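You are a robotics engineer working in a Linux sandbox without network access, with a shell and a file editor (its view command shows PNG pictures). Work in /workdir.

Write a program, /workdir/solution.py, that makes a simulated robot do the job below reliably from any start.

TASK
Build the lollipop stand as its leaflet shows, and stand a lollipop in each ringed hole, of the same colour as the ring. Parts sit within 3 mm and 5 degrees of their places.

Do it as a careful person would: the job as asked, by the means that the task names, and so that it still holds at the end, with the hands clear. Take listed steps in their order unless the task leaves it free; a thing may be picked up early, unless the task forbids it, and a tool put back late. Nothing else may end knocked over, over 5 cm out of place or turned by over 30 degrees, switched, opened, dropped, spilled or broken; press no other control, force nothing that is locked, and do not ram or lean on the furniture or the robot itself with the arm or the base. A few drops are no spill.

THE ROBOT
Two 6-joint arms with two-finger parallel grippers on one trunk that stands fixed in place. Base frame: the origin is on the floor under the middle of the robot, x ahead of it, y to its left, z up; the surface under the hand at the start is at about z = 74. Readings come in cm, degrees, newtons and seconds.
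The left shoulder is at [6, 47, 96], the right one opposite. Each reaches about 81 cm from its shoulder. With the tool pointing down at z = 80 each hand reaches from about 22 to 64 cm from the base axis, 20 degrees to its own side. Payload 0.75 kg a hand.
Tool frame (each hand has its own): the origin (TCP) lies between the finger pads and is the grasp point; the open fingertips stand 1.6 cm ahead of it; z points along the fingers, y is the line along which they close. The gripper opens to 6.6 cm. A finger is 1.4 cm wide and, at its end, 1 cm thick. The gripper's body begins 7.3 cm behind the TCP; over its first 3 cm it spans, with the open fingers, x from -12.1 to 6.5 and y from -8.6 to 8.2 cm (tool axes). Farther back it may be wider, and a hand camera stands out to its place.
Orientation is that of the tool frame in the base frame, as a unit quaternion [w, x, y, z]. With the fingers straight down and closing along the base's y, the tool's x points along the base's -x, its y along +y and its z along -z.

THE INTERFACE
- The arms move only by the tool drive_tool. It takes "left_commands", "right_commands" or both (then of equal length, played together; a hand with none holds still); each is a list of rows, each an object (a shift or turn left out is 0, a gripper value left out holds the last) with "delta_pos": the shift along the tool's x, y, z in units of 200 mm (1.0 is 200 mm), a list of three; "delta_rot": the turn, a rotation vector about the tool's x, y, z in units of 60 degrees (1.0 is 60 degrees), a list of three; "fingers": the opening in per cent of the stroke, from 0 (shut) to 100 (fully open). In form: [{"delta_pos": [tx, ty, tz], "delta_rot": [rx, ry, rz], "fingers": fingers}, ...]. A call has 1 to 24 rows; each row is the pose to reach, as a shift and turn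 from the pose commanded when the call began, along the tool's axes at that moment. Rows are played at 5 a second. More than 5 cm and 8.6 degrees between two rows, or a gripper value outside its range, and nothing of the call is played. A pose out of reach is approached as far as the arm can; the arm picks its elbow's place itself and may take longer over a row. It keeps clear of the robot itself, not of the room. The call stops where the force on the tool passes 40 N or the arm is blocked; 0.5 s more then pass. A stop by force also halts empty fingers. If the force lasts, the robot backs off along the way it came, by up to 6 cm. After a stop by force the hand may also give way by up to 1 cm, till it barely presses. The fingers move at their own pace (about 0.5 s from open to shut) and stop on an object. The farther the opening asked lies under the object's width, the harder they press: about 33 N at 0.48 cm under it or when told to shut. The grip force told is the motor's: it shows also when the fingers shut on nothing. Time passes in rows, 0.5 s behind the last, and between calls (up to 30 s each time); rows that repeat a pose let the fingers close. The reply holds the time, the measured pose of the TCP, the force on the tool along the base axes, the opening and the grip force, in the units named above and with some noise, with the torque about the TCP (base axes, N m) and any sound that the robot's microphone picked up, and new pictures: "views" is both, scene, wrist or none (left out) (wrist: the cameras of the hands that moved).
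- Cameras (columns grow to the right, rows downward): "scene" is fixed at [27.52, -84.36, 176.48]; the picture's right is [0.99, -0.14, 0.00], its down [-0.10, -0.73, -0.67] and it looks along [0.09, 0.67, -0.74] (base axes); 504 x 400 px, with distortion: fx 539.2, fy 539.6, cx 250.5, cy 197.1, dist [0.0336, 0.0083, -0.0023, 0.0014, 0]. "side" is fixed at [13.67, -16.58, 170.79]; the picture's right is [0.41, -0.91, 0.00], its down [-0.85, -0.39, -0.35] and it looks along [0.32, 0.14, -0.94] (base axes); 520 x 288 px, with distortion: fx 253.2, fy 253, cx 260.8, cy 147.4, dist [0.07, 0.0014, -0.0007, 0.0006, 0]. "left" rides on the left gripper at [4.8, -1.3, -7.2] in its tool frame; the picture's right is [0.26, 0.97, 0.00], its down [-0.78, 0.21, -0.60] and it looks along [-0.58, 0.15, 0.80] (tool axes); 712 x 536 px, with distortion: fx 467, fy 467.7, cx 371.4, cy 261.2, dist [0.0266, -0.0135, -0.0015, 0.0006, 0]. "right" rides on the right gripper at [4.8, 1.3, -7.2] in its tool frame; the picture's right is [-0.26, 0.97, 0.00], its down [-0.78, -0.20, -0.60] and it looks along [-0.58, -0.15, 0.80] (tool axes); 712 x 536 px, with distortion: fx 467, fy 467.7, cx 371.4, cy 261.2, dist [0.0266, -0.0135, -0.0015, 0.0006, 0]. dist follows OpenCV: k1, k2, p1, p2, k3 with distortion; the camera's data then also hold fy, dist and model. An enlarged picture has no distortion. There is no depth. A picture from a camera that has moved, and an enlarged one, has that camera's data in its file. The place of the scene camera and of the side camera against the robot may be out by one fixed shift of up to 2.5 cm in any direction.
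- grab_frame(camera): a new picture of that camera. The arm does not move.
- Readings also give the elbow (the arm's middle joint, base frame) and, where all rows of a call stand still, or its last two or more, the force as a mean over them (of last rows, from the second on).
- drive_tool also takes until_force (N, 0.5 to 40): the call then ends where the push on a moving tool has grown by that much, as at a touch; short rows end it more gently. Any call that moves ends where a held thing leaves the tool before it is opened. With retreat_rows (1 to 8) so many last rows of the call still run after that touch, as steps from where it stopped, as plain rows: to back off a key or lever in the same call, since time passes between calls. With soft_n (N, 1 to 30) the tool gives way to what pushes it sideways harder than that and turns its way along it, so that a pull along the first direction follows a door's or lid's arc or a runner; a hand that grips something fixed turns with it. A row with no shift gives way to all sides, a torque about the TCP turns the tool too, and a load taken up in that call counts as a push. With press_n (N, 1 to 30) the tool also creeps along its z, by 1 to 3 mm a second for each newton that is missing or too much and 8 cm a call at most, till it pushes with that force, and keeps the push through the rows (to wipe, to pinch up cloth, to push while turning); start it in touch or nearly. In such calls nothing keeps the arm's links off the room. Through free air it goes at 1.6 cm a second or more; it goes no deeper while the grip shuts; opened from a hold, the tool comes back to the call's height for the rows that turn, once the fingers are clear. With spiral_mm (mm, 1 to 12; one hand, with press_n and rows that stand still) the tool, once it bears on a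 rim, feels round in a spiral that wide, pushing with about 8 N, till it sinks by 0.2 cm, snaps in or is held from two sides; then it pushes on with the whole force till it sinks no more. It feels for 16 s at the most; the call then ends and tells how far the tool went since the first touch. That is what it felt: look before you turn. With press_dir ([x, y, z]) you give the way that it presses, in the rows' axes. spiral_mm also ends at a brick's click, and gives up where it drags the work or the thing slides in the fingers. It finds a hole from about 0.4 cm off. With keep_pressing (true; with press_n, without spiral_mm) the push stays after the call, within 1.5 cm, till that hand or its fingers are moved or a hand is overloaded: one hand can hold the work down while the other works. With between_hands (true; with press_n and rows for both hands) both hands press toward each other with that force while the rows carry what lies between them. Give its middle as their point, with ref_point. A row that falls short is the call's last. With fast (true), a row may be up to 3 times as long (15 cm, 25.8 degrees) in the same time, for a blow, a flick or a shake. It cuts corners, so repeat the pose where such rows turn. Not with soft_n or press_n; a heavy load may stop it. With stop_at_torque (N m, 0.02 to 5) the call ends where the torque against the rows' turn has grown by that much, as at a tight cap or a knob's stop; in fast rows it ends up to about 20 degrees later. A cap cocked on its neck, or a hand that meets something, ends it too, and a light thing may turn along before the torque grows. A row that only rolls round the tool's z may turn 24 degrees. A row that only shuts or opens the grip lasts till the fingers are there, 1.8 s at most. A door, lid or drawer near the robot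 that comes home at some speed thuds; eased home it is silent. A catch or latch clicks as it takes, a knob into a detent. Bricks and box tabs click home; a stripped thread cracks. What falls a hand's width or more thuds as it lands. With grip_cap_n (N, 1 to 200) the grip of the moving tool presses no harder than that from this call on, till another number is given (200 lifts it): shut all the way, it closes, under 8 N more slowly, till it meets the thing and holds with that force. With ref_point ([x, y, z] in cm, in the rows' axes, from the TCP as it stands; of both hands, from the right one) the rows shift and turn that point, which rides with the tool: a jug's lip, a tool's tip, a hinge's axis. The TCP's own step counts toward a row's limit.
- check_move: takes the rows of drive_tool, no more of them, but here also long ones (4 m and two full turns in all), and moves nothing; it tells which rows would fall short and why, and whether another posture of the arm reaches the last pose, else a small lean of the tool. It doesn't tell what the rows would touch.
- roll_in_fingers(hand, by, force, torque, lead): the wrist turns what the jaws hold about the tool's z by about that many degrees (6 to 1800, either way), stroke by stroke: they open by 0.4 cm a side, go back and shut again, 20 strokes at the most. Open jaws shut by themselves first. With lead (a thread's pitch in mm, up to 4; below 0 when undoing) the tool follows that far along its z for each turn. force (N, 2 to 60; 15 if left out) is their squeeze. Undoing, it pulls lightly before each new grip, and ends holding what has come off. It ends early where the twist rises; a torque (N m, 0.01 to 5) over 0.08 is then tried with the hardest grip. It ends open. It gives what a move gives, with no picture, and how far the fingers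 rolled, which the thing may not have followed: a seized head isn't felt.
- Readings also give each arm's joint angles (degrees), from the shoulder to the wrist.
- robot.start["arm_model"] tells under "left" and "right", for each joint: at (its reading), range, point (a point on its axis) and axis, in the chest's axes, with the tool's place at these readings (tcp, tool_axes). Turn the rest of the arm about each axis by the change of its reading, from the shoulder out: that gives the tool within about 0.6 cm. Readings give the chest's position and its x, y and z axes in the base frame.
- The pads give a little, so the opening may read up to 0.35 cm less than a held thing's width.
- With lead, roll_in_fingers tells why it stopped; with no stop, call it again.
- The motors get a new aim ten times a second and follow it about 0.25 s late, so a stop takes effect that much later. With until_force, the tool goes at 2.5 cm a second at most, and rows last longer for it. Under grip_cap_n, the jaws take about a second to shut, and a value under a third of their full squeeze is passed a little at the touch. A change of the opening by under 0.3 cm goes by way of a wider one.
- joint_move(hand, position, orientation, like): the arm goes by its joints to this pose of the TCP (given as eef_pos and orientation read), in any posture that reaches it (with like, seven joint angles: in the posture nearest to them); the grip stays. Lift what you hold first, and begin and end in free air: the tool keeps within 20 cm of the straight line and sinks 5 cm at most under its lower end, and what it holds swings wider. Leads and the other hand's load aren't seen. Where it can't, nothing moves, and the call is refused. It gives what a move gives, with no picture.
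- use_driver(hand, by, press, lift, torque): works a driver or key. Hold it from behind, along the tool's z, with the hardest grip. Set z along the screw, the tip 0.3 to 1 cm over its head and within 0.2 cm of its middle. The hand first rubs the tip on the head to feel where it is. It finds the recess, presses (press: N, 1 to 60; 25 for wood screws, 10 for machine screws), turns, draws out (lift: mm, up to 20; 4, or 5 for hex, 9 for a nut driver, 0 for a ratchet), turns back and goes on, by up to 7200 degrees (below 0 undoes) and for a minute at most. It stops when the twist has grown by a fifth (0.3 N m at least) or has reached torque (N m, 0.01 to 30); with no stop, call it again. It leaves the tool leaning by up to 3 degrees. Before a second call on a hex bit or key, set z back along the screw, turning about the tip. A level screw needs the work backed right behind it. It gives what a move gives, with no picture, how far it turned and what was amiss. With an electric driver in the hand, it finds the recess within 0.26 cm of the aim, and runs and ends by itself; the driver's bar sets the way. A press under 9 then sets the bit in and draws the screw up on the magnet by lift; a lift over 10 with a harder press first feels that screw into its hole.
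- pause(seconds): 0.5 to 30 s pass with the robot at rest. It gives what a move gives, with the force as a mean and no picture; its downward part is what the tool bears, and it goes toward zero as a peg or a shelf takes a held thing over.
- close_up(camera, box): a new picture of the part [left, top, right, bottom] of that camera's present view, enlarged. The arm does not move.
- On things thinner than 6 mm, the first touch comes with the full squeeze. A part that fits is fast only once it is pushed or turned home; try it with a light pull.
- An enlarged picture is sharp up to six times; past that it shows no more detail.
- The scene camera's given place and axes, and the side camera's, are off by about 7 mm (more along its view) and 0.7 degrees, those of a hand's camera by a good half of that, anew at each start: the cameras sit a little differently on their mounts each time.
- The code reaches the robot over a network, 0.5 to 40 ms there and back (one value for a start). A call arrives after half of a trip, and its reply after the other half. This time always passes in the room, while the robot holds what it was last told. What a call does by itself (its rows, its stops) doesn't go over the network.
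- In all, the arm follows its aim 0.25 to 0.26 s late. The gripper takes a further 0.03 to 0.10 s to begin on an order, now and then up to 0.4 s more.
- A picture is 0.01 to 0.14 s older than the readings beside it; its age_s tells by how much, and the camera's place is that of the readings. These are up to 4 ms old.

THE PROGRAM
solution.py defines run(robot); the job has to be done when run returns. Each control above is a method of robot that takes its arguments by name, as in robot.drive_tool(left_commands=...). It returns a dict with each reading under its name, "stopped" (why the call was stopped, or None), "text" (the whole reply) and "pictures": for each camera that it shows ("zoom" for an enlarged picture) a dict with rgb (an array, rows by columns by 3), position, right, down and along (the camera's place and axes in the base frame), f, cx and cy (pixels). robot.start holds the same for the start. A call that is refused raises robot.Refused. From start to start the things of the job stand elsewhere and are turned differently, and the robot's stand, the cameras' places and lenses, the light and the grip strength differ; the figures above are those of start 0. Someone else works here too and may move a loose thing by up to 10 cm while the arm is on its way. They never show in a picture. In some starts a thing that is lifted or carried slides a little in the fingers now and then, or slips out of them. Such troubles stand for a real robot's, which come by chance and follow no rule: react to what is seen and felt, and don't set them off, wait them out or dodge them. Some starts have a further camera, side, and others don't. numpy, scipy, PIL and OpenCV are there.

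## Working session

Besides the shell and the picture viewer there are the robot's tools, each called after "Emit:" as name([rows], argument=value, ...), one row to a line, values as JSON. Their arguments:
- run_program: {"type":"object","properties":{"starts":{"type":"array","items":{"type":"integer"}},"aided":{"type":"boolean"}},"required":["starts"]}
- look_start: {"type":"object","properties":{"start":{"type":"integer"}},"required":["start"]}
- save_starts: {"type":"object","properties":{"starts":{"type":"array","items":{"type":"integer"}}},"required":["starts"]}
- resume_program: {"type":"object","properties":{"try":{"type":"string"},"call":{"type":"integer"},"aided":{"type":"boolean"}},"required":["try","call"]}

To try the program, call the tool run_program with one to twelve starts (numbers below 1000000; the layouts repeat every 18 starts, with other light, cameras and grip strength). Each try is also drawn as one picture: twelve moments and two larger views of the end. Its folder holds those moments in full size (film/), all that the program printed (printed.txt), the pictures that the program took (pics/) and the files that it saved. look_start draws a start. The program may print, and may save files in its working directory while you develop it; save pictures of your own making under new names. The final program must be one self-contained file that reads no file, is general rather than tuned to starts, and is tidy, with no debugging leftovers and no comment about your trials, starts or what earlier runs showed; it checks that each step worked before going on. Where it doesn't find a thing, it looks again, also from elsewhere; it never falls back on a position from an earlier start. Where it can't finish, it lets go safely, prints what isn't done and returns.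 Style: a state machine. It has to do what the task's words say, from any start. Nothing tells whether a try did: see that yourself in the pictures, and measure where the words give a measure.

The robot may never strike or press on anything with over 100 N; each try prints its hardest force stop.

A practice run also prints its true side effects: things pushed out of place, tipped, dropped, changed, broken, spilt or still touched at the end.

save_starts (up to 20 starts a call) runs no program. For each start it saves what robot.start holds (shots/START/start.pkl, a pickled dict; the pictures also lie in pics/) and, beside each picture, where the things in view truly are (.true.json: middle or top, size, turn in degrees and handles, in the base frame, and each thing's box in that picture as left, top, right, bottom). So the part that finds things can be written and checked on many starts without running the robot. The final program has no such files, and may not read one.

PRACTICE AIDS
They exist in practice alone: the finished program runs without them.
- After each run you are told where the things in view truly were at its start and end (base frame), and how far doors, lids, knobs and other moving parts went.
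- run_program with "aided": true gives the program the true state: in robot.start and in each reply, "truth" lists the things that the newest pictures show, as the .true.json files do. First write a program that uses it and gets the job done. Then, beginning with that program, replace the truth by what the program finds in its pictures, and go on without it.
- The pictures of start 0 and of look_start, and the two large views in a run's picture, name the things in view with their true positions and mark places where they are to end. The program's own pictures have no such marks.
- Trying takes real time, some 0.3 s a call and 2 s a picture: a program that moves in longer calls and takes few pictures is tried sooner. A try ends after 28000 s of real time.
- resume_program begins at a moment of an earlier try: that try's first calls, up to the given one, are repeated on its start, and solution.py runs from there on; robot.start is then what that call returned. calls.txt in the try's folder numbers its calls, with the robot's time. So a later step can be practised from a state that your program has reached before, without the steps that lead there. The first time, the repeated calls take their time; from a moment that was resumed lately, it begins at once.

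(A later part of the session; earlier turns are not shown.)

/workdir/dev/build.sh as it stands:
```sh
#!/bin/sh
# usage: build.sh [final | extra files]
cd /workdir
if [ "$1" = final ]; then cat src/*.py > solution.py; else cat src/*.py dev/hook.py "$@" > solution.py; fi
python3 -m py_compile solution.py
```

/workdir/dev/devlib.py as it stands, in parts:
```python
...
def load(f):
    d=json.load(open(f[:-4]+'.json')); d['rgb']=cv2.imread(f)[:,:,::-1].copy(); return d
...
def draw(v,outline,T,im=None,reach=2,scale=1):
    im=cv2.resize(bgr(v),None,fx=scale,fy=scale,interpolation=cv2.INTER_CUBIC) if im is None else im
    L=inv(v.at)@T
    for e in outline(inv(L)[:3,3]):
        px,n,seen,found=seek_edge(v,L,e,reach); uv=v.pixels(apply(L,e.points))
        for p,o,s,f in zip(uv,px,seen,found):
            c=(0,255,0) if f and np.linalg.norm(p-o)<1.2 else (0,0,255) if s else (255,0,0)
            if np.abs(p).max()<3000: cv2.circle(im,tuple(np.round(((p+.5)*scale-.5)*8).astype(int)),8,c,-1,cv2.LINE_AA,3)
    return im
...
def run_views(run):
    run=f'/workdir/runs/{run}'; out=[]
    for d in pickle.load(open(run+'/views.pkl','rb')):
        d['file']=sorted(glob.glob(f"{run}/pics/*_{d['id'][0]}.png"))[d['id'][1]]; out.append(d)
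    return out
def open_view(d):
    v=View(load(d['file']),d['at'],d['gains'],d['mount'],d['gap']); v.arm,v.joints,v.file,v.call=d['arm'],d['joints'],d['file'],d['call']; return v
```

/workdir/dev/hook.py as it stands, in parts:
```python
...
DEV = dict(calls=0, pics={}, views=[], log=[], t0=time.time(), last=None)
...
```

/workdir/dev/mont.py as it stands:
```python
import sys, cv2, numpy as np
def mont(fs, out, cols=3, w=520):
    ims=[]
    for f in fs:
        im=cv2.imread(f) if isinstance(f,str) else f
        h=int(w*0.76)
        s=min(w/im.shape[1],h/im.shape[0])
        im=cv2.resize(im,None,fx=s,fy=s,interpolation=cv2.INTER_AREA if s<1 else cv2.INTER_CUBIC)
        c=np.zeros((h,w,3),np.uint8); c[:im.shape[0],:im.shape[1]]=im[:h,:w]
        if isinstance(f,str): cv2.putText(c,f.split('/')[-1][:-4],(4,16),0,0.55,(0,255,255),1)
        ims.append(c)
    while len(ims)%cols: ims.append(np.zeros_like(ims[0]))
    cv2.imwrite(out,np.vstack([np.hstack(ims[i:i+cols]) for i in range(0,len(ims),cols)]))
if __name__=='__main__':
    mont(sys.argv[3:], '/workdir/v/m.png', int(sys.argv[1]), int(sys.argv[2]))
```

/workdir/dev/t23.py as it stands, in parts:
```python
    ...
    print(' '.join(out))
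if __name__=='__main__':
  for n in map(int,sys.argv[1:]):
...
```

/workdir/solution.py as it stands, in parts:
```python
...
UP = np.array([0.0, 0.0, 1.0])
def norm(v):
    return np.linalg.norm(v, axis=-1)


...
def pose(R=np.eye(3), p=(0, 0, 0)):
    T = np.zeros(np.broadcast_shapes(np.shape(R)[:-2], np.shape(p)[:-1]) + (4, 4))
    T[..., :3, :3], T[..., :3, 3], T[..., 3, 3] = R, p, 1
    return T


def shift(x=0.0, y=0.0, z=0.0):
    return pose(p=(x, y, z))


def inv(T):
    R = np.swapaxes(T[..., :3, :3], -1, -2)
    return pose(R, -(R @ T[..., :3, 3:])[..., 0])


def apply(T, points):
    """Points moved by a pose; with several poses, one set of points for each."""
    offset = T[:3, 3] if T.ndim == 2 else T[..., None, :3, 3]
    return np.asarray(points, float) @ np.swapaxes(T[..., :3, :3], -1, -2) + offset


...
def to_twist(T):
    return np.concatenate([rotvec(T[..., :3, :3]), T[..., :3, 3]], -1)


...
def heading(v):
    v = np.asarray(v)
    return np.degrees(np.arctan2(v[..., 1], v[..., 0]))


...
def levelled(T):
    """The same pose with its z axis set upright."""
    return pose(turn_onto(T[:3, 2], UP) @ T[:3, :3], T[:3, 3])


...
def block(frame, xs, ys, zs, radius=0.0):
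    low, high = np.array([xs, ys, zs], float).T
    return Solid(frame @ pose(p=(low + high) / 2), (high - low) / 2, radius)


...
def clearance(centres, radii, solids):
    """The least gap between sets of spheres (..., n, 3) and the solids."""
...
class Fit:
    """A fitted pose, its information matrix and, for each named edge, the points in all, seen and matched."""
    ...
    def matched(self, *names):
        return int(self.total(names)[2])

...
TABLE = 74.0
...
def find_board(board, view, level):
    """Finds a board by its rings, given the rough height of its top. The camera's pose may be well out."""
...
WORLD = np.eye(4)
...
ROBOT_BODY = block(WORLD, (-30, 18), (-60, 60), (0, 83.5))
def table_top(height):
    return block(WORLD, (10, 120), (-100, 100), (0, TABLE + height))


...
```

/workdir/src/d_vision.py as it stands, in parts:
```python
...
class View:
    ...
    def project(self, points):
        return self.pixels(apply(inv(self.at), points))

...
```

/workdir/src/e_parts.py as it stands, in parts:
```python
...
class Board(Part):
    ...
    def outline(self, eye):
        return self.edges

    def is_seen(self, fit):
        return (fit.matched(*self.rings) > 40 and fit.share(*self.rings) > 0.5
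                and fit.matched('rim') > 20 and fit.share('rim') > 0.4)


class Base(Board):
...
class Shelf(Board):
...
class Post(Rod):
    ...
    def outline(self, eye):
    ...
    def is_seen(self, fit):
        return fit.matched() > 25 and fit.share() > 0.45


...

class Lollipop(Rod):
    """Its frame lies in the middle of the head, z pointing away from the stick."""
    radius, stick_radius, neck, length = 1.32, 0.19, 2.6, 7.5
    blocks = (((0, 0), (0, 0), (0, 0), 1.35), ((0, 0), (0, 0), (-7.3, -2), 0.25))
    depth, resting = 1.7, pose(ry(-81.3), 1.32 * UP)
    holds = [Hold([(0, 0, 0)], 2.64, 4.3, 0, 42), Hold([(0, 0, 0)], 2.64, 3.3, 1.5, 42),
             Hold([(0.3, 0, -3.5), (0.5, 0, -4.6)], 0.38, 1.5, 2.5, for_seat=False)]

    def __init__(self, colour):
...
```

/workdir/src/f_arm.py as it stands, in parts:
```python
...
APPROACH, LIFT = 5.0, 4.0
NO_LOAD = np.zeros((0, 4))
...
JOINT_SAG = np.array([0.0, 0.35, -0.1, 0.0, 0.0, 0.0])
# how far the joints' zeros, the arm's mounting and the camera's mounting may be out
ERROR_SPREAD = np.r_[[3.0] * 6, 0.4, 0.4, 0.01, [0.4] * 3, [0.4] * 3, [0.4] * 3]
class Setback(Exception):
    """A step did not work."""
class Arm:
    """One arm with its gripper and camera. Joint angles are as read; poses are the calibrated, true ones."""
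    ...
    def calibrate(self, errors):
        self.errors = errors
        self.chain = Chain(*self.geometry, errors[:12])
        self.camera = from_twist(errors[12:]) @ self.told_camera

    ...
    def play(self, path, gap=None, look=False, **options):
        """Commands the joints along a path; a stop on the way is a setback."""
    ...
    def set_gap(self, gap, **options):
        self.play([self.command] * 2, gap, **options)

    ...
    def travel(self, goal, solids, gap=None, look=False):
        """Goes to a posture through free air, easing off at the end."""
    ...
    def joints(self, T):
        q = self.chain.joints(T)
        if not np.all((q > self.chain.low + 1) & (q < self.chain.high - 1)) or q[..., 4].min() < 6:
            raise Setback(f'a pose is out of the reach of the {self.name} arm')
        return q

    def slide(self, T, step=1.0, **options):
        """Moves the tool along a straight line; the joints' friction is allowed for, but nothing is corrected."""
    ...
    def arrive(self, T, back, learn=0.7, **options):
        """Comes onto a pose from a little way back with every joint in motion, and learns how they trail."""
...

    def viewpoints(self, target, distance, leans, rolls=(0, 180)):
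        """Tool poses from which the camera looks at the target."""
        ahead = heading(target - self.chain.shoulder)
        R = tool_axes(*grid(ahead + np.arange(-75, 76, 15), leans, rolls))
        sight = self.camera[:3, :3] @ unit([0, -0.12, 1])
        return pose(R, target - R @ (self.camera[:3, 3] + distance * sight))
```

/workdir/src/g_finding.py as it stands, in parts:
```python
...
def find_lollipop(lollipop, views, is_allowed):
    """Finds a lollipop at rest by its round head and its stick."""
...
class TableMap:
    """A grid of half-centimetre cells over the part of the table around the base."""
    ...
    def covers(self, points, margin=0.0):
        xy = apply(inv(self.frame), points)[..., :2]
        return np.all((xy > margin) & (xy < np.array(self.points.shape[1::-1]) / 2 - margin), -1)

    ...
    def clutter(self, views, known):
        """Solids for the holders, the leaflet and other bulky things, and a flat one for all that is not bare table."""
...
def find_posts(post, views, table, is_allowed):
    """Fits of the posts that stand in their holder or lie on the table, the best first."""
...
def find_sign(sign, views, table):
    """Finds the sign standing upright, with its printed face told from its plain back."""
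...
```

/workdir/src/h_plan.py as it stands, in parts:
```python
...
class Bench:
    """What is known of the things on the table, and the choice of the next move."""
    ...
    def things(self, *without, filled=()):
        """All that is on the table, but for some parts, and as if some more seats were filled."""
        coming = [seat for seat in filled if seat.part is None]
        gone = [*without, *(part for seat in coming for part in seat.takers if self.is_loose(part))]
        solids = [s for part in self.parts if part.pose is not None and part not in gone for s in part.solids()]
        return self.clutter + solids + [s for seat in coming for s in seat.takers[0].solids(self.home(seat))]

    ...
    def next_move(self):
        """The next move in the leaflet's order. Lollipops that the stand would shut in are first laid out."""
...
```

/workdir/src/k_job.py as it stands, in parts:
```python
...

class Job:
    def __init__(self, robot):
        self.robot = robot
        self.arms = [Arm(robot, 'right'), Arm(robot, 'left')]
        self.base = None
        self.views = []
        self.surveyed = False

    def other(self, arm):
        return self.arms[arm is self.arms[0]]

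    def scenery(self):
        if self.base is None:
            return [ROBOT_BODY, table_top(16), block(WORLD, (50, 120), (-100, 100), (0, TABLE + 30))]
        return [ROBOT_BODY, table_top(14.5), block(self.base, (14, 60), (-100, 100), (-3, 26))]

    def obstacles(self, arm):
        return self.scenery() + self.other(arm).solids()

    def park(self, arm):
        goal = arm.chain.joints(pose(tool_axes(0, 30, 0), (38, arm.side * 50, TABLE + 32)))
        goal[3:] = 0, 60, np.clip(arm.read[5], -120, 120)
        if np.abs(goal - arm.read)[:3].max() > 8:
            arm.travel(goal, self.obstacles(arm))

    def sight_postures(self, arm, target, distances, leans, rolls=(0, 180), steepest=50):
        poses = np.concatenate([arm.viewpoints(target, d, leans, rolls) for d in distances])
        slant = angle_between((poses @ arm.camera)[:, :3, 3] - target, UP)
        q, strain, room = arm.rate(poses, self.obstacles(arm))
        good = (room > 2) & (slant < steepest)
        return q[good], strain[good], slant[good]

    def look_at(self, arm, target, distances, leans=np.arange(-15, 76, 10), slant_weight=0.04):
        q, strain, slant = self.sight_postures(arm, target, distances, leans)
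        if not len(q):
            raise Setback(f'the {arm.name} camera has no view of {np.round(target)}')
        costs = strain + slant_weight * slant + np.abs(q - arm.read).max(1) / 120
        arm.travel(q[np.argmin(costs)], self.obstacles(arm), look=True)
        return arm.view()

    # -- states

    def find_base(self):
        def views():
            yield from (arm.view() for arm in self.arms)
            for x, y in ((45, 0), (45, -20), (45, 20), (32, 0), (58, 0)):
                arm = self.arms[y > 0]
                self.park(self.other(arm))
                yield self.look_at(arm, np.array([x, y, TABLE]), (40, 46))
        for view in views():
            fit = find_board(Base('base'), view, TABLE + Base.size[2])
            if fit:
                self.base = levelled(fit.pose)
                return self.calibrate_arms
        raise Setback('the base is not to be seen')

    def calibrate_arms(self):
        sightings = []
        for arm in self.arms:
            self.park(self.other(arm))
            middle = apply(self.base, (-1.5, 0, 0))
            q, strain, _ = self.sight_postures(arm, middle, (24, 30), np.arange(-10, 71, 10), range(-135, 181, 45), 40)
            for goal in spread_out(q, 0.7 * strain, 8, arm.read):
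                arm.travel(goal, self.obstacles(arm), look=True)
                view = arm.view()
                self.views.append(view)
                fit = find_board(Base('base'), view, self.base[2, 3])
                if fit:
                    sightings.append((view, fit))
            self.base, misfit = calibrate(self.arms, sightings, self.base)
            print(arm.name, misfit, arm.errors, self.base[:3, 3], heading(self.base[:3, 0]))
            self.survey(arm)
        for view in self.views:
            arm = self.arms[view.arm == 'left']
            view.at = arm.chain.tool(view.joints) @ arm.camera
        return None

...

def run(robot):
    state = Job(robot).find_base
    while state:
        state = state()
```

```bash
cd /workdir && python3 - <<'E'
p='src/f_arm.py'; s=open(p).read()
s=s.replace('''    def viewpoints(self''','''    def push(self, T, forces, point, **options):
        """Bears on what is at a point, the tool being at about T, with one force after another."""
        goal = self.joints(T)
        moved = apply(self.chain.tool(goal + 0.01 * np.eye(6)) @ inv(T), [point])[:, 0] - point
        torques = np.asarray(forces, float) @ moved.T / math.radians(0.01) / 100
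        self.play(goal - JOINT_SAG + self.trail.mean(0) + JOINT_GIVE * torques, **options)

    def viewpoints(self''')
s=s.replace('''# how far the joints' zeros''','''# how far each joint gives way, in degrees for a newton metre
JOINT_GIVE = np.array([1.0, 1.0, 1.0, 3.0, 2.0, 3.0])
# how far the joints' zeros''')
open(p,'w').write(s)
p='src/k_job.py'; s=open(p).read()
a=s.index('class Job'); b=s.index('    def park(self')
s=s[:a]+'''class Job:
    def __init__(self, robot):
        self.arms = [Arm(robot, 'right'), Arm(robot, 'left')]
        self.bench = Bench(self.arms)
        self.base = self.bench.base
        self.views = []
        self.move = None

    def other(self, arm):
        return self.arms[arm is self.arms[0]]

    def obstacles(self, arm, cautious=False):
        """What the arm must keep clear of; `cautious` takes the table for covered with tall things."""
        solids = self.other(arm).solids()
        if self.base.pose is None:
            return solids + [ROBOT_BODY, table_top(16), block(WORLD, (50, 120), (-100, 100), (0, TABLE + 30))]
        if self.bench.table is None:
            solids.append(block(self.base.pose, (14, 60), (-100, 100), (-3, 26)))
        if self.bench.table is None or cautious:
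            solids.append(table_top(14.5))
        return solids + self.bench.solids()

'''+s[b:]
s=s.replace("self.base = levelled(fit.pose)","self.base.pose = levelled(fit.pose)").replace("apply(self.base, ","apply(self.base.pose, ")
s=s.replace("find_board(Base('base'), view, self.base[2, 3])","find_board(self.base, view, self.base.pose[2, 3])").replace("find_board(Base('base'),","find_board(self.base,")
s=s.replace('''self.base, misfit = calibrate(self.arms, sightings, self.base)
            print(arm.name, misfit, arm.errors, self.base[:3, 3], heading(self.base[:3, 0]))''','''self.base.pose, misfit = calibrate(self.arms, sightings, self.base.pose)
            print(arm.name, misfit, arm.errors, self.base.pose[:3, 3], heading(self.base.pose[:3, 0]))''')
s=s.replace('''arm.camera
        return None
''','''arm.camera
        return self.find_parts
''')
s=s.replace('''

def run(robot):''','''
    def find_parts(self):
        bench, views = self.bench, self.views
        table = TableMap(self.base.pose)
        fits = [fit for view in views for fit in [find_board(bench.shelf, view, TABLE + Shelf.size[2])] if fit]
        bench.shelf.pose = levelled(max(fits, key=Fit.matched).pose)
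        boards = self.base.solids() + bench.shelf.solids()

        def is_allowed(point):
            return table.covers(point, -4) and clearance(point[None], 0, boards) > 0.3
        bench.sign.pose = find_sign(bench.sign, views, table).pose
        for post, fit in zip(bench.posts, find_posts(bench.posts[0], views, table, is_allowed)):
            post.pose = fit.pose
        for lollipop in bench.lollipops:
            fit = find_lollipop(lollipop, views, is_allowed)
            lollipop.pose = fit and fit.pose
        bench.clutter, bench.marked = table.clutter(views, bench.things())
        bench.table, self.views = table, []
        return self.choose

    def choose(self):
        if all(seat.part for seat in self.bench.seats):
            return None
        self.move = self.bench.next_move()
        if self.move is NO_MOVE:
            raise Setback('no move')
        return self.approach

    def approach(self):
        arm, part, tool = self.move.arm, self.move.part, self.move.part.pose @ inv(self.move.held)
        self.park(self.other(arm))
        arm.travel(arm.joints(tool @ shift(z=-APPROACH)), self.obstacles(arm), self.move.hold.opening)
        arm.arrive(tool @ shift(z=-3), -2 * tool[:3, 2], look=True)
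        fit = fit_outline(part.outline, [arm.view()], part.pose, (0.7, 0.7, 3), (0.4, 0.4, 0.1), (16, 9, 5, 3), 2,
                          about=pose(p=part.pose[:3, 3]))
        if not part.is_seen(fit):
            raise Setback(f'the {part.name} is not where it was')
        part.pose = fit.pose
        return self.grasp

    def grasp(self):
        move = self.move
        arm, part, tool = move.arm, move.part, move.part.pose @ inv(move.held)
        for _ in range(3):
            arm.arrive(tool, -2.5 * tool[:3, 2])
            if norm(arm.tool[:3, 3] - tool[:3, 3]) < 0.2:
                break
        arm.set_gap(0)
        if not -0.6 < arm.gap - move.hold.width < 0.4:
            raise Setback(f'the fingers missed the {part.name}')
        part.pose = None
        self.carry_as(move.held)
        arm.slide(shift(z=LIFT) @ arm.tool, look=True)
        self.measure_held(arm.view())
        return self.carry

    def carry_as(self, held):
        spheres = self.move.part.spheres()
        self.move.held = held
        self.move.arm.load = np.column_stack([apply(held, spheres[:, :3]), spheres[:, 3]])

    def measure_held(self, view):
        arm, part = self.move.arm, self.move.part
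        fit = fit_outline(part.outline, [view], arm.tool @ self.move.held, (3, 5, 3), (0.3, 0.1, 0.3),
                          (24, 14, 8, 4, 3), 2, about=arm.tool @ shift(z=PAD))
        if not part.is_seen(fit):
            raise Setback(f'the {part.name} is not in the hand')
        self.carry_as(inv(arm.tool) @ fit.pose)

    def carry(self):
        move = self.move
        arm, height = move.arm, 2.5 + move.part.depth * bool(move.seat)
        arm.travel(arm.joints(shift(z=height) @ move.goal @ inv(move.held)), self.obstacles(arm))
        return self.align if move.seat else self.lay_down

    def lay_down(self):
        move = self.move
        move.arm.arrive(shift(z=0.1) @ move.goal @ inv(move.held), 2 * UP)
        return self.release

    def align(self):
        move = self.move
        arm, part, board = move.arm, move.part, move.seat.board
        for height in (1.5, 0.6, 0.6, 0.6):
            arm.arrive(shift(z=part.depth + height) @ move.goal @ inv(move.held), 1.5 * UP, look=True)
            view = arm.view()
            self.measure_held(view)
            fit = fit_outline(board.outline, [view], board.pose, (0.3, 0.3, 1), (0.4, 0.4, 0.2), (20, 10, 5, 3))
            if not board.is_seen(fit):
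                raise Setback(f'the {board.name} is not where it was')
            move.goal = fit.pose @ inv(board.pose) @ move.goal
            board.pose = fit.pose
            if height < 1 and norm(self.offset()[:2]) < 0.15:
                break
        return self.insert

    def offset(self):
        """Where the held part's lower end is, from its place in the seat."""
        move = self.move
        spheres = move.part.spheres()
        end = np.r_[0, 0, spheres[np.argmin(apply(move.goal, spheres[:, :3])[:, 2]), 2]]
        return apply(move.arm.tool @ move.held, end) - apply(move.goal, end)

    def insert(self):
        move = self.move
        arm, part, tool = move.arm, move.part, move.goal @ inv(move.held)
        arm.arrive(shift(z=part.depth - 0.5) @ tool, 1.5 * UP, learn=0)
        dev_note(self, 'entry')
        for force in (1, 3, 6, 10):
            arm.push(tool, [-force * UP] * 3, move.goal[:3, 3])
            dev_note(self, f'push {force}')
        arm.view()
        arm.push(tool, [0 * UP] * 3, move.goal[:3, 3])
        dev_note(self, 'eased')
        return self.release

    def release(self):
        move = self.move
        arm, part = move.arm, move.part
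        part.pose = move.goal
        arm.set_gap(move.hold.release)
        arm.load = NO_LOAD
        arm.slide(move.goal @ inv(move.held) @ shift(z=-APPROACH), look=True)
        arm.view()
        if move.seat:
            move.seat.part = part
        return self.choose


def run(robot):''')
s=s.replace('''    state = Job(robot).find_base
    while state:
        state = state()''','''    job = Job(robot)
    job.work(job.find_base)''').replace('''    # -- states
''','''    def work(self, state):
        while state:
            state = state()

    # -- states
''')
open(p,'w').write(s)
E
cat >> dev/hook.py <<'E'

import io, base64, zlib
class _P(pickle.Pickler):
    def persistent_id(self, o):
        if isinstance(o, Tap): return ('robot',)
        if isinstance(o, View): return ('none',)
        if isinstance(o, type) and globals().get(o.__name__) is o: return ('class', o.__name__)
        if o is NO_MOVE: return ('class', 'NO_MOVE')
        if isinstance(o, dict) and 'rgb' in o: return ('none',)
class _U(pickle.Unpickler):
    def persistent_load(self, p):
        return self.robot if p[0] == 'robot' else globals()[p[1]] if p[0] == 'class' else None
def _thaw(data, robot):
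    u = _U(io.BytesIO(zlib.decompress(data))); u.robot = robot
    return u.load()
def _freeze(job, name):
    f = io.BytesIO(); _P(f).dump((job, name)); return zlib.compress(f.getvalue())
DEV['states'] = []; DEV['fits'] = []; DEV['base_calls'] = 0
def _wrap_state(name):
    f = getattr(Job, name)
    def state(self):
        DEV['job'] = self
        m = self.move; k = DEV['calls'] + DEV['base_calls']
        DEV['states'].append((k, name, _freeze(self, name)))
        print('[%d %.0fs] %s' % (k, DEV['last']['clock'], name), (m.part.name, m.arm.name, round(float(m.cost), 1), 'seat' if m.seat else m.goal[:2, 3]) if name == 'approach' else '')
        if DEV.get('stop') and DEV['stop'](self, name): return None
        return f(self)
    state.__name__ = name
    setattr(Job, name, state)
for _n in 'find_base calibrate_arms find_parts choose search approach grasp carry lay_down align insert release check recover inspect finish'.split():
    if hasattr(Job, _n): _wrap_state(_n)
_fit_outline = fit_outline
def fit_outline(outline, views, guess, *a, **k):
    F = _fit_outline(outline, views, guess, *a, **k)
    if DEV['states'] and DEV['states'][-1][1] not in ('find_base', 'calibrate_arms', 'find_parts', 'search'):
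        o = getattr(outline, '__self__', None)
        DEV['fits'].append(dict(call=DEV['calls'] + DEV['base_calls'], state=DEV['states'][-1][1], kind=type(o).__name__, name=getattr(o, 'name', '?'), views=[(v.id, v.at) for v in views], guess=guess, pose=F.pose, counts=F.counts))
        d = to_twist(inv(guess) @ F.pose)
        if DEV.get('loud', 1): print('     fit', getattr(o, 'name', '?'), 'turn', d[:3].round(1), 'move', F.pose[:3, 3] - guess[:3, 3], ' '.join('%s %d/%d' % (n, c[2], c[1]) for n, c in sorted(F.counts.items()) if c[1]))
    return F
def dev_note(job, what):
    m = job.move; a = m.arm; r = DEV['last']; d = to_twist(inv(m.goal) @ a.tool @ m.held)
    print('    ', what, 'off', job.offset(), 'turn', (m.goal[:3, :3] @ d[:3]).round(1), 'F', r[a.name + '_wrist_force'], 'dq', a.command - a.read, 'gap', a.gap)
_play = Arm.play
def _play_logged(self, path, *a, **k):
    try: return _play(self, path, *a, **k)
    finally: DEV['log'][-1][3]['cmd'] = (self.name, self.command, self.read)
Arm.play = _play_logged
_dump0 = _dump
def _dump():
    _dump0(); pickle.dump(DEV['states'], open('states.pkl', 'wb')); pickle.dump(DEV['fits'], open('fits.pkl', 'wb'))
E
cat > dev/resume.py <<'E'
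"""usage: resume.py RUN CALL [state] [extra dev files]: builds solution.py so that it goes on from that moment"""
import sys,pickle,base64,subprocess
run,call=sys.argv[1],int(sys.argv[2]); rest=sys.argv[3:]
name=rest.pop(0) if rest and not rest[0].endswith('.py') else None
S=[s for s in pickle.load(open(f'/workdir/runs/{run}/states.pkl','rb')) if s[0]==call and name in(None,s[1])][0]
open('/workdir/dev/_resume.py','w').write(f'''
def dev_run(robot):
    DEV['base_calls'] = {call}
    job, name = _thaw(base64.b64decode({base64.b64encode(S[2])!r}), robot)
    if 'dev_fix' in globals(): dev_fix(job)
    job.work(getattr(job, name))
''')
subprocess.run(['/workdir/dev/build.sh','dev/_resume.py',*rest]); print('resumes at',S[:2])
E
dev/build.sh && echo ok
```

```text
ok
```

Emit:
run_program(starts=[1,8])

```text
start 1: the program crashed; ended at 179 s after 61 calls; force stops 0; side effects: lo post1 is still touched; picture: runs/012_start1/film.png
truly, at the start (base frame, cm): stand post middle [36.7, -20.5, 79.5], turned -76.0 degrees; stand post middle [38.4, -27.3, 79.5], turned -76.0 degrees; stand shelf middle [35.2, -0.7, 74.9], turned -89.0 degrees; lollipop sign middle [46.5, -21.7, 80.7], turned -76.0 degrees; purple lollipop middle [57.9, -11.2, 74.9], turned -27.0 degrees; blue lollipop middle [38.0, 32.1, 74.9], turned -123.0 degrees; pink lollipop middle [49.8, 33.7, 74.9], turned -108.0 degrees; red lollipop middle [64.0, 30.8, 74.9], turned -22.0 degrees; yellow lollipop middle [55.3, 13.6, 74.9], turned 75.0 degrees; green lollipop middle [32.4, 14.5, 74.9], turned -135.0 degrees; orange lollipop middle [32.8, 22.9, 76.0], turned -88.0 degrees; brown lollipop middle [43.4, 19.7, 78.8], turned -129.0 degrees; parts holder middle [41.9, -22.8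, 75.0], turned -76.0 degrees; lollipop holder middle [46.8, 23.0, 75.0], turned -90.0 degrees; stand base middle [46.8, 1.5, 75.3], turned -90.0 degrees; green toffee middle [38.5, -37.5, 75.2], turned -89.0 degrees
truly, at the end (base frame, cm): stand post middle [36.8, -20.4, 79.5], turned -76.0 degrees; stand post middle [38.3, -27.0, 83.7], turned -76.0 degrees; stand shelf middle [35.2, -0.7, 74.9], turned -89.0 degrees; lollipop sign middle [46.6, -21.6, 80.7], turned -76.0 degrees; purple lollipop middle [57.3, -14.1, 74.9], turned -10.0 degrees; blue lollipop middle [38.0, 32.1, 74.9], turned -123.0 degrees; pink lollipop middle [49.8, 33.7, 74.9], turned -108.0 degrees; red lollipop middle [64.0, 30.8, 74.9], turned -22.0 degrees; yellow lollipop middle [58.2, 37.5, 74.9], turned -30.0 degrees; green lollipop middle [32.4, 14.5, 74.9], turned -135.0 degrees; orange lollipop middle [32.8, 22.9, 76.0], turned -88.0 degrees; parts holder middle [41.9, -22.7, 75.0], turned -76.0 degrees; green toffee middle [38.5, -37.5, 75.2], turned -89.0 degrees; purple toffee middle [46.4, -39.0, 75.2], turned -11.0 degrees; purple toffee middle [37.0, -43.0, 75.2], turned 172.0 degrees; green toffee middle [54.1, -38.2, 75.2], turned 91.0 degrees
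[0 0s] find_base 
[0 0s] calibrate_arms 
right [0.34 0.41 0.44 0.76 0.51 0.7  0.52 0.31] [ 0.   -0.04  0.36  1.64  2.14 -2.54 -0.01 -0.45 -0.    0.   -0.   -0.05 -0.18  0.04 -0.05 -0.12 -0.08  0.36] [45.8   2.1  76.63] 0.3361910358665425
left [0.35 0.41 0.45 0.76 0.51 0.71 0.53 0.3  0.36 0.2  0.23 0.21 0.29 0.36 0.29 0.3 ] [-0.6  -0.15  0.03  0.47 -0.15  1.86  0.09 -0.12 -0.   -0.02  0.18 -0.06  0.28  0.41  0.03 -0.12 -0.08 -0.33] [46.52  1.35 76.65] -0.4530092130054517
[32 94s] find_parts 
[32 94s] choose 
[32 94s] approach ('purple lollipop', 'right', 6.8, array([ 56.36, -17.73]))
     fit purple lollipop turn [-0.1  0.  -0. ] move [-0.01 -0.04  0.02] head 31/48 stick 27/27
[35 114s] grasp 
     fit purple lollipop turn [ 0. -0.  0.] move [-0.03 -0.05  0.01] head 18/30
[39 121s] carry 
[40 122s] lay_down 
[41 124s] release 
[43 127s] choose 
[43 127s] approach ('yellow lollipop', 'left', 7.9, array([56.78, 34.77]))
     fit yellow lollipop turn [-1.2  0.1 -0.1] move [ 0.   -0.1   0.01] head 23/39 stick 31/40 tip 0/6
[47 144s] grasp 
     fit yellow lollipop turn [0.6 2.7 0. ] move [-0.05  0.04  0.16] head 18/21 stick 12/40 tip 6/6
[50 148s] carry 
[52 158s] lay_down 
[53 159s] release 
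[55 163s] choose 
[55 163s] approach ('post', 'right', 1.6, 'seat')
     fit post turn [ 0.3 -0.4 -0. ] move [-0.04  0.07 -0.  ] body 48/48 pin 8/12 shoulder 19/22
[58 175s] grasp 
     fit post turn [ 0.1  0.1 -0. ] move [-0.03 -0.08  0.04] body 5/17 pin 5/10 shoulder 8/8
real 254 s, cpu 20 s
Traceback (most recent call last):
  File "solution.py", line 1701, in run
    (dev_run if 'dev_run' in globals() else _run)(Tap(robot))
    ~~~~~~~~~~~~~~~~~~~~~~~~~~~~~~~~~~~~~~~~~~~~~^^^^^^^^^^^^
  File "solution.py", line 1664, in run
    job.work(job.find_base)
    ~~~~~~~~^^^^^^^^^^^^^^^
  File "solution.py", line 1487, in work
    state = state()
  File "solution.py", line 1730, in state
    return f(self)
  File "solution.py", line 1586, in grasp
    self.measure_held(arm.view())
    ~~~~~~~~~~~~~~~~~^^^^^^^^^^^^
  File "solution.py", line 1599, in measure_held
    raise Setback(f'the {part.name} is not in the hand')
<run_path>.Setback: the post is not in the hand

start 8: the program crashed; ended at 139 s after 48 calls; force stops 0; side effects: lo post1 is still touched; picture: runs/012_start8/film.png
truly, at the start (base frame, cm): stand post middle [36.4, -28.6, 79.5], turned -89.0 degrees; stand post middle [36.6, -35.6, 79.5], turned -89.0 degrees; stand shelf middle [33.6, -5.4, 74.9], turned -93.0 degrees; lollipop sign middle [45.7, -31.9, 80.7], turned -89.0 degrees; purple lollipop middle [55.1, -27.9, 74.9], turned -127.0 degrees; blue lollipop middle [62.8, 19.3, 74.9], turned 166.0 degrees; pink lollipop middle [58.3, 1.0, 74.9], turned -14.0 degrees; red lollipop middle [33.0, 16.2, 74.9], turned -28.0 degrees; yellow lollipop middle [32.7, 24.1, 74.9], turned 141.0 degrees; green lollipop middle [39.2, 23.8, 74.9], turned 121.0 degrees; orange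 lollipop middle [56.0, 26.2, 74.9], turned -5.0 degrees; brown lollipop middle [43.4, 9.7, 78.8], turned -129.0 degrees; stand base middle [46.8, -8.5, 75.3], turned -90.0 degrees; parts holder middle [41.0, -32.0, 75.0], turned -89.0 degrees; lollipop holder middle [46.8, 13.0, 75.0], turned -90.0 degrees; green toffee middle [38.5, -47.5, 75.2], turned -89.0 degrees
truly, at the end (base frame, cm): stand post middle [36.5, -28.4, 79.5], turned -89.0 degrees; stand post middle [36.7, -35.3, 83.8], turned -88.0 degrees; stand shelf middle [33.6, -5.4, 74.9], turned -93.0 degrees; lollipop sign middle [45.9, -31.8, 80.7], turned -89.0 degrees; purple lollipop middle [55.1, -27.9, 74.9], turned -127.0 degrees; blue lollipop middle [62.8, 19.3, 74.9], turned 166.0 degrees; pink lollipop middle [64.8, -35.4, 74.9], turned -97.0 degrees; red lollipop middle [33.0, 16.2, 74.9], turned -28.0 degrees; yellow lollipop middle [32.7, 24.1, 74.9], turned 141.0 degrees; green lollipop middle [39.2, 23.8, 74.9], turned 121.0 degrees; orange lollipop middle [56.0, 26.2, 74.9], turned -5.0 degrees; parts holder middle [41.1, -31.9, 75.0], turned -89.0 degrees; green toffee middle [38.5, -47.5, 75.2], turned -89.0 degrees; purple toffee middle [46.4, -49.0, 75.2], turned -11.0 degrees; purple toffee middle [37.0, -53.0, 75.2], turned 172.0 degrees; green toffee middle [44.5, -53.7, 75.2], turned -96.0 degrees
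[0 0s] find_base 
[0 0s] calibrate_arms 
right [0.24 0.41 0.31 0.44 0.41 0.21 0.56 0.48] [ 0.   -0.53  0.22  0.41 -0.63  0.1  -0.14  0.03 -0.   -0.    0.   -0.1  -0.4  -0.01  0.    0.74  0.22 -0.81] [46.94 -8.37 76.66] 0.1430065199657578
left [0.25 0.4  0.31 0.46 0.41 0.22 0.56 0.48 0.28 0.21 0.4  0.36 0.46 0.37 0.52 0.28] [ 0.79 -0.07 -0.2  -2.27  0.13  1.48  0.06 -0.12  0.    0.01  0.13  0.03 -0.05 -0.33  0.03  0.15  0.1  -0.15] [47.   -8.58 76.64] 0.0682483666896756
[32 86s] find_parts 
[32 86s] choose 
[32 86s] approach ('pink lollipop', 'right', 9.8, array([ 62.03, -35.06]))
     fit pink lollipop turn [-1.6 -0.1 -0.3] move [-0.18 -0.11  0.13] head 29/48 stick 7/9
[35 106s] grasp 
     fit pink lollipop turn [-0.  0. -0.] move [-0.14 -0.09  0.13] head 23/29
[38 111s] carry 
[39 116s] lay_down 
[40 118s] release 
[42 121s] choose 
[42 121s] approach ('post', 'right', 0.6, 'seat')
     fit post turn [ 0.3 -0.3  0. ] move [0.01 0.03 0.  ] body 48/48 pin 10/10 shoulder 22/22
[45 134s] grasp 
     fit post turn [0.  0.3 0. ] move [-0.07 -0.04  0.11] body 8/16 pin 8/8 shoulder 9/9
real 195 s, cpu 18 s
Traceback (most recent call last):
  File "solution.py", line 1701, in run
    (dev_run if 'dev_run' in globals() else _run)(Tap(robot))
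    ~~~~~~~~~~~~~~~~~~~~~~~~~~~~~~~~~~~~~~~~~~~~~^^^^^^^^^^^^
  File "solution.py", line 1664, in run
    job.work(job.find_base)
    ~~~~~~~~^^^^^^^^^^^^^^^
  File "solution.py", line 1487, in work
    state = state()
  File "solution.py", line 1730, in state
    return f(self)
  File "solution.py", line 1586, in grasp
    self.measure_held(arm.view())
    ~~~~~~~~~~~~~~~~~^^^^^^^^^^^^
  File "solution.py", line 1599, in measure_held
    raise Setback(f'the {part.name} is not in the hand')
<run_path>.Setback: the post is not in the hand
```

```bash
cd /workdir/dev && cat > fv.py <<'E'
"""fv.py COLS WIDTH run:index[,index..][:z] ...  shows fits (z = crop to the part)"""
from devlib import *
def part_of(f):
    k=f['kind']; return Lollipop(f['name'].split()[0]) if k=='Lollipop' else globals()[k](f['name'])
def show(run,idx,zoom):
    F=pickle.load(open(f'/workdir/runs/{run}/fits.pkl','rb')); V={d['id']:d for d in run_views(run)}; out=[]
    for i in idx:
        f=F[i]
        for vid,at in f['views']:
            v=open_view(V[vid]); v.at=at; same=[g for g in F if any(x[0]==vid for x in g['views'])]; sc=2 if zoom else 1
            im=None
            for g in same:
                v.at=[x[1] for x in g['views'] if x[0]==vid][0]; im=draw(v,part_of(g).outline,g['pose'],im,scale=sc)
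            if zoom:
                P=part_of(f); uv=v.project(apply(f['pose'],np.vstack([e.points for e in P.outline((inv(f['pose'])@v.at)[:3,3])])))
                lo=np.clip(uv.min(0)-40,0,[712,536]); hi=np.clip(uv.max(0)+40,0,[712,536]); im=im[int(lo[1])*sc:int(hi[1])*sc,int(lo[0])*sc:int(hi[0])*sc].copy()
            cv2.putText(im,f"{i%len(F)} c{f['call']} {f['state']}",(4,18),0,0.7,(0,255,255),2); out.append(im)
    return out
if __name__=='__main__':
    if len(sys.argv)==2:
        for i,f in enumerate(pickle.load(open(f'/workdir/runs/{sys.argv[1]}/fits.pkl','rb'))): print(i,f['call'],f['state'],f['name'],end='; ')
        sys.exit()
    ims=[]
    for a in sys.argv[3:]:
        p=a.split(':'); ims+=show(p[0],[int(x) for x in p[1].split(',')],len(p)>2)
    mont(ims,'/workdir/v/m.png',int(sys.argv[1]),int(sys.argv[2]))
E
rm -f ../v/m.png; python3 fv.py 3 520 012_start1:1,3,4,5 012_start8:1,3
```

```text
Traceback (most recent call last):
  File "/workdir/dev/fv.py", line 25, in <module>
    p=a.split(':'); ims+=show(p[0],[int(x) for x in p[1].split(',')],len(p)>2)
                         ~~~~^^^^^^^^^^^^^^^^^^^^^^^^^^^^^^^^^^^^^^^^^^^^^^^^^
  File "/workdir/dev/fv.py", line 13, in show
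    v.at=[x[1] for x in g['views'] if x[0]==vid][0]; im=draw(v,part_of(g).outline,g['pose'],im,scale=sc)
                                                        ~~~~^^^^^^^^^^^^^^^^^^^^^^^^^^^^^^^^^^^^^^^^^^^^
  File "/workdir/dev/devlib.py", line 21, in draw
    px,n,seen,found=seek_edge(v,L,e,reach); uv=v.pixels(apply(L,e.points))
                    ~~~~~~~~~^^^^^^^^^^^^^
  File "/workdir/src/d_vision.py", line 171, in seek_edge
    colours, clear = view.sample(pixels[:, None] + steps[:, None] * normals[:, None])
                     ~~~~~~~~~~~^^^^^^^^^^^^^^^^^^^^^^^^^^^^^^^^^^^^^^^^^^^^^^^^^^^^^
  File "/workdir/src/d_vision.py", line 106, in sample
    grid = pixels.reshape(shape[0], -1, 2).astype(np.float32)
           ~~~~~~~~~~~~~~^^^^^^^^^^^^^^^^^
ValueError: cannot reshape array of size 0 into shape (0,newaxis,2)
```

View /workdir/v/m.png

```text
The path /workdir/v/m.png does not exist. Please provide a valid path.
```

```bash
cd /workdir/dev && sed -i 's/    for e in outline(inv(L)\[:3,3\]):/    for e in [e for e in outline(inv(L)[:3,3]) if len(e.points)]:/' devlib.py; rm -f ../v/m.png; python3 fv.py 3 520 012_start1:1,3,4,5 012_start8:1,3
```

```text
(no output)
```

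View /workdir/v/m.png

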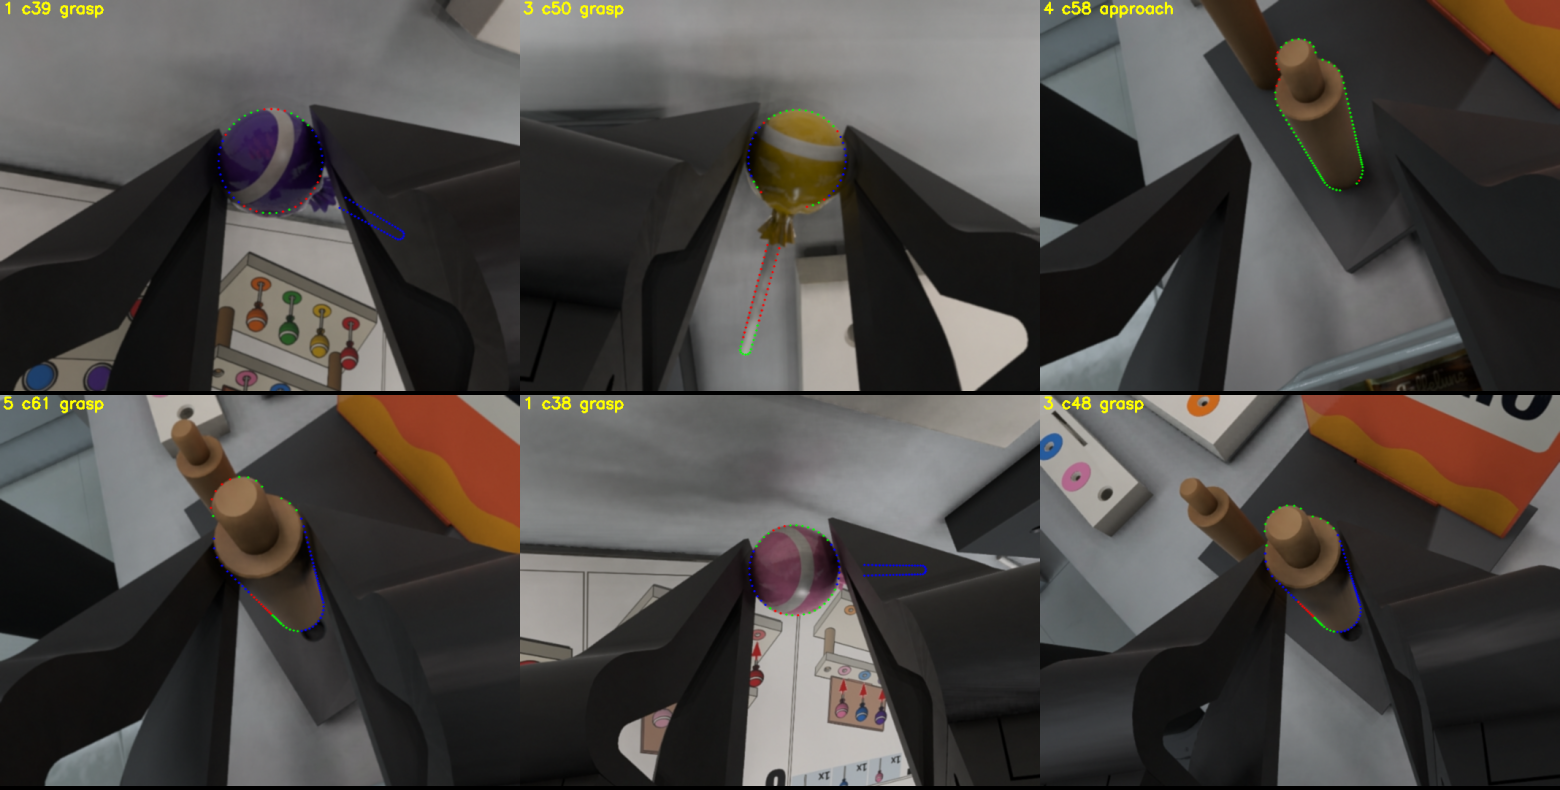

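```bash
cd /workdir && cat > dev/resume.py <<'E'
"""usage: resume.py RUN:CALL[:state] ... [extra dev files]: builds solution.py so that it goes on from those moments"""
import sys,pickle,base64,subprocess,glob
extra=[a for a in sys.argv[1:] if a.endswith('.py')]; L=[]
for a in sys.argv[1:]:
    if a in extra: continue
    run,call,*name=a.split(':'); call=int(call)
    S=[s for s in pickle.load(open(f'/workdir/runs/{run}/states.pkl','rb')) if s[0]==call and (not name or name[0]==s[1])][0]
    L.append((call,base64.b64encode(S[2]))); print('resumes at',run,S[:2])
open('/workdir/dev/_resume.py','w').write(f'''
def dev_run(robot):
    def miss(item):
        job = item[1][0]
        return sum(norm(a.nominal.tool(a.read)[:3, 3] - robot.start[a.name + '_eef_pos']) for a in job.arms)
    DEV['base_calls'], (job, name) = min([(c, _thaw(base64.b64decode(d), robot)) for c, d in {L!r}], key=miss)
    if 'dev_fix' in globals(): dev_fix(job)
    job.work(getattr(job, name))
''')
subprocess.run(['/workdir/dev/build.sh','dev/_resume.py',*extra])
E
python3 - <<'E'
p='/workdir/src/k_job.py'; s=open(p).read()
s=s.replace('''        if not part.is_seen(fit):
            raise Setback(f'the {part.name} is not in the hand')
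''','''        if fit.matched() < 10:
            raise Setback(f'the {part.name} is not in the hand')
''')
open(p,'w').write(s)
E
python3 dev/resume.py 012_start8:45:grasp; head -5 runs/012_start8/calls.txt | cut -c1-150; tail -3 runs/012_start8/calls.txt | cut -c1-150
```

```text
resumes at 012_start8 (45, 'grasp')
1 3.5 s drive_tool
2 7.7 s drive_tool
3 9.9 s drive_tool
4 12.3 s drive_tool
5 14.3 s drive_tool
46 135.9 s drive_tool
47 137.0 s drive_tool
48 138.6 s drive_tool
```

Emit:
resume_program(try="runs/012_start8", call=45)

```text
start 8: the program crashed; ended at 146 s after 5 calls; force stops 0; side effects: lo post1 is still touched; lo post1 does not stay where it was left; picture: runs/013_start8/film.png
truly, at the start (base frame, cm): stand post middle [36.4, -28.6, 79.5], turned -89.0 degrees; stand post middle [36.6, -35.6, 79.5], turned -89.0 degrees; stand shelf middle [33.6, -5.4, 74.9], turned -93.0 degrees; lollipop sign middle [45.7, -31.9, 80.7], turned -89.0 degrees; purple lollipop middle [55.1, -27.9, 74.9], turned -127.0 degrees; blue lollipop middle [62.8, 19.3, 74.9], turned 166.0 degrees; pink lollipop middle [58.3, 1.0, 74.9], turned -14.0 degrees; red lollipop middle [33.0, 16.2, 74.9], turned -28.0 degrees; yellow lollipop middle [32.7, 24.1, 74.9], turned 141.0 degrees; green lollipop middle [39.2, 23.8, 74.9], turned 121.0 degrees; orange lollipop middle [56.0, 26.2, 74.9], turned -5.0 degrees; brown lollipop middle [43.4, 9.7, 78.8], turned -129.0 degrees; stand base middle [46.8, -8.5, 75.3], turned -90.0 degrees; parts holder middle [41.0, -32.0, 75.0], turned -89.0 degrees; lollipop holder middle [46.8, 13.0, 75.0], turned -90.0 degrees; green toffee middle [38.5, -47.5, 75.2], turned -89.0 degrees
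truly, at the end (base frame, cm): stand post middle [36.6, -28.4, 79.5], turned -89.0 degrees; stand post middle [50.5, -0.1, 83.0], turned -57.0 degrees; stand shelf middle [33.6, -5.4, 74.9], turned -93.0 degrees; lollipop sign middle [45.9, -31.8, 80.7], turned -89.0 degrees; purple lollipop middle [55.1, -27.9, 74.9], turned -127.0 degrees; blue lollipop middle [62.8, 19.3, 74.9], turned 166.0 degrees; pink lollipop middle [64.8, -35.4, 74.9], turned -96.0 degrees; red lollipop middle [33.0, 16.2, 74.9], turned -28.0 degrees; yellow lollipop middle [32.7, 24.1, 74.9], turned 141.0 degrees; green lollipop middle [39.2, 23.8, 74.9], turned 121.0 degrees; orange lollipop middle [56.0, 26.2, 74.9], turned -5.0 degrees; brown lollipop middle [43.4, 9.7, 78.8], turned -129.0 degrees; stand base middle [46.8, -8.5, 75.3], turned -90.0 degrees; lollipop holder middle [46.8, 13.0, 75.0], turned -90.0 degrees; lollipop leaflet middle [73.2, -8.5, 87.3], turned -90.0 degrees; folded orange t-shirt middle [47.0, 39.5, 77.1], turned -89.0 degrees
[45 135s] grasp 
     fit post turn [-0.9  0.2  0. ] move [ 0.02 -0.03  0.03] body 10/17 pin 10/10 shoulder 7/8
[48 139s] carry 
[49 144s] align 
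     fit post turn [1.1 0.3 0. ] move [-0.05  0.02  0.07] body 14/16 pin 8/8 shoulder 9/9
     fit base turn [ 0. -0.  0.] move [-0.    0.19  0.02] rim 1/5
real 214 s, cpu 1 s
Traceback (most recent call last):
  File "solution.py", line 1701, in run
    (dev_run if 'dev_run' in globals() else _run)(Tap(robot))
    ~~~~~~~~~~~~~~~~~~~~~~~~~~~~~~~~~~~~~~~~~~~~~^^^^^^^^^^^^
  File "solution.py", line 1762, in dev_run
    job.work(getattr(job, name))
    ~~~~~~~~^^^^^^^^^^^^^^^^^^^^
  File "solution.py", line 1487, in work
    state = state()
  File "solution.py", line 1730, in state
    return f(self)
  File "solution.py", line 1622, in align
    raise Setback(f'the {board.name} is not where it was')
<run_path>.Setback: the base is not where it was
```

```bash
cd /workdir/dev && ls ../runs/013_start8/pics; wc -l ../runs/013_start8/calls.txt; python3 -c "
import pickle
print([d['id'] for d in pickle.load(open('/workdir/runs/013_start8/views.pkl','rb'))])"; rm -f ../v/m.png; python3 fv.py 2 700 013_start8:0,1
```

```text
063_right.json
063_right.png
066_right.json
066_right.png
069_right.json
069_right.png
50 ../runs/013_start8/calls.txt
[('right', 1), ('right', 2)]
```

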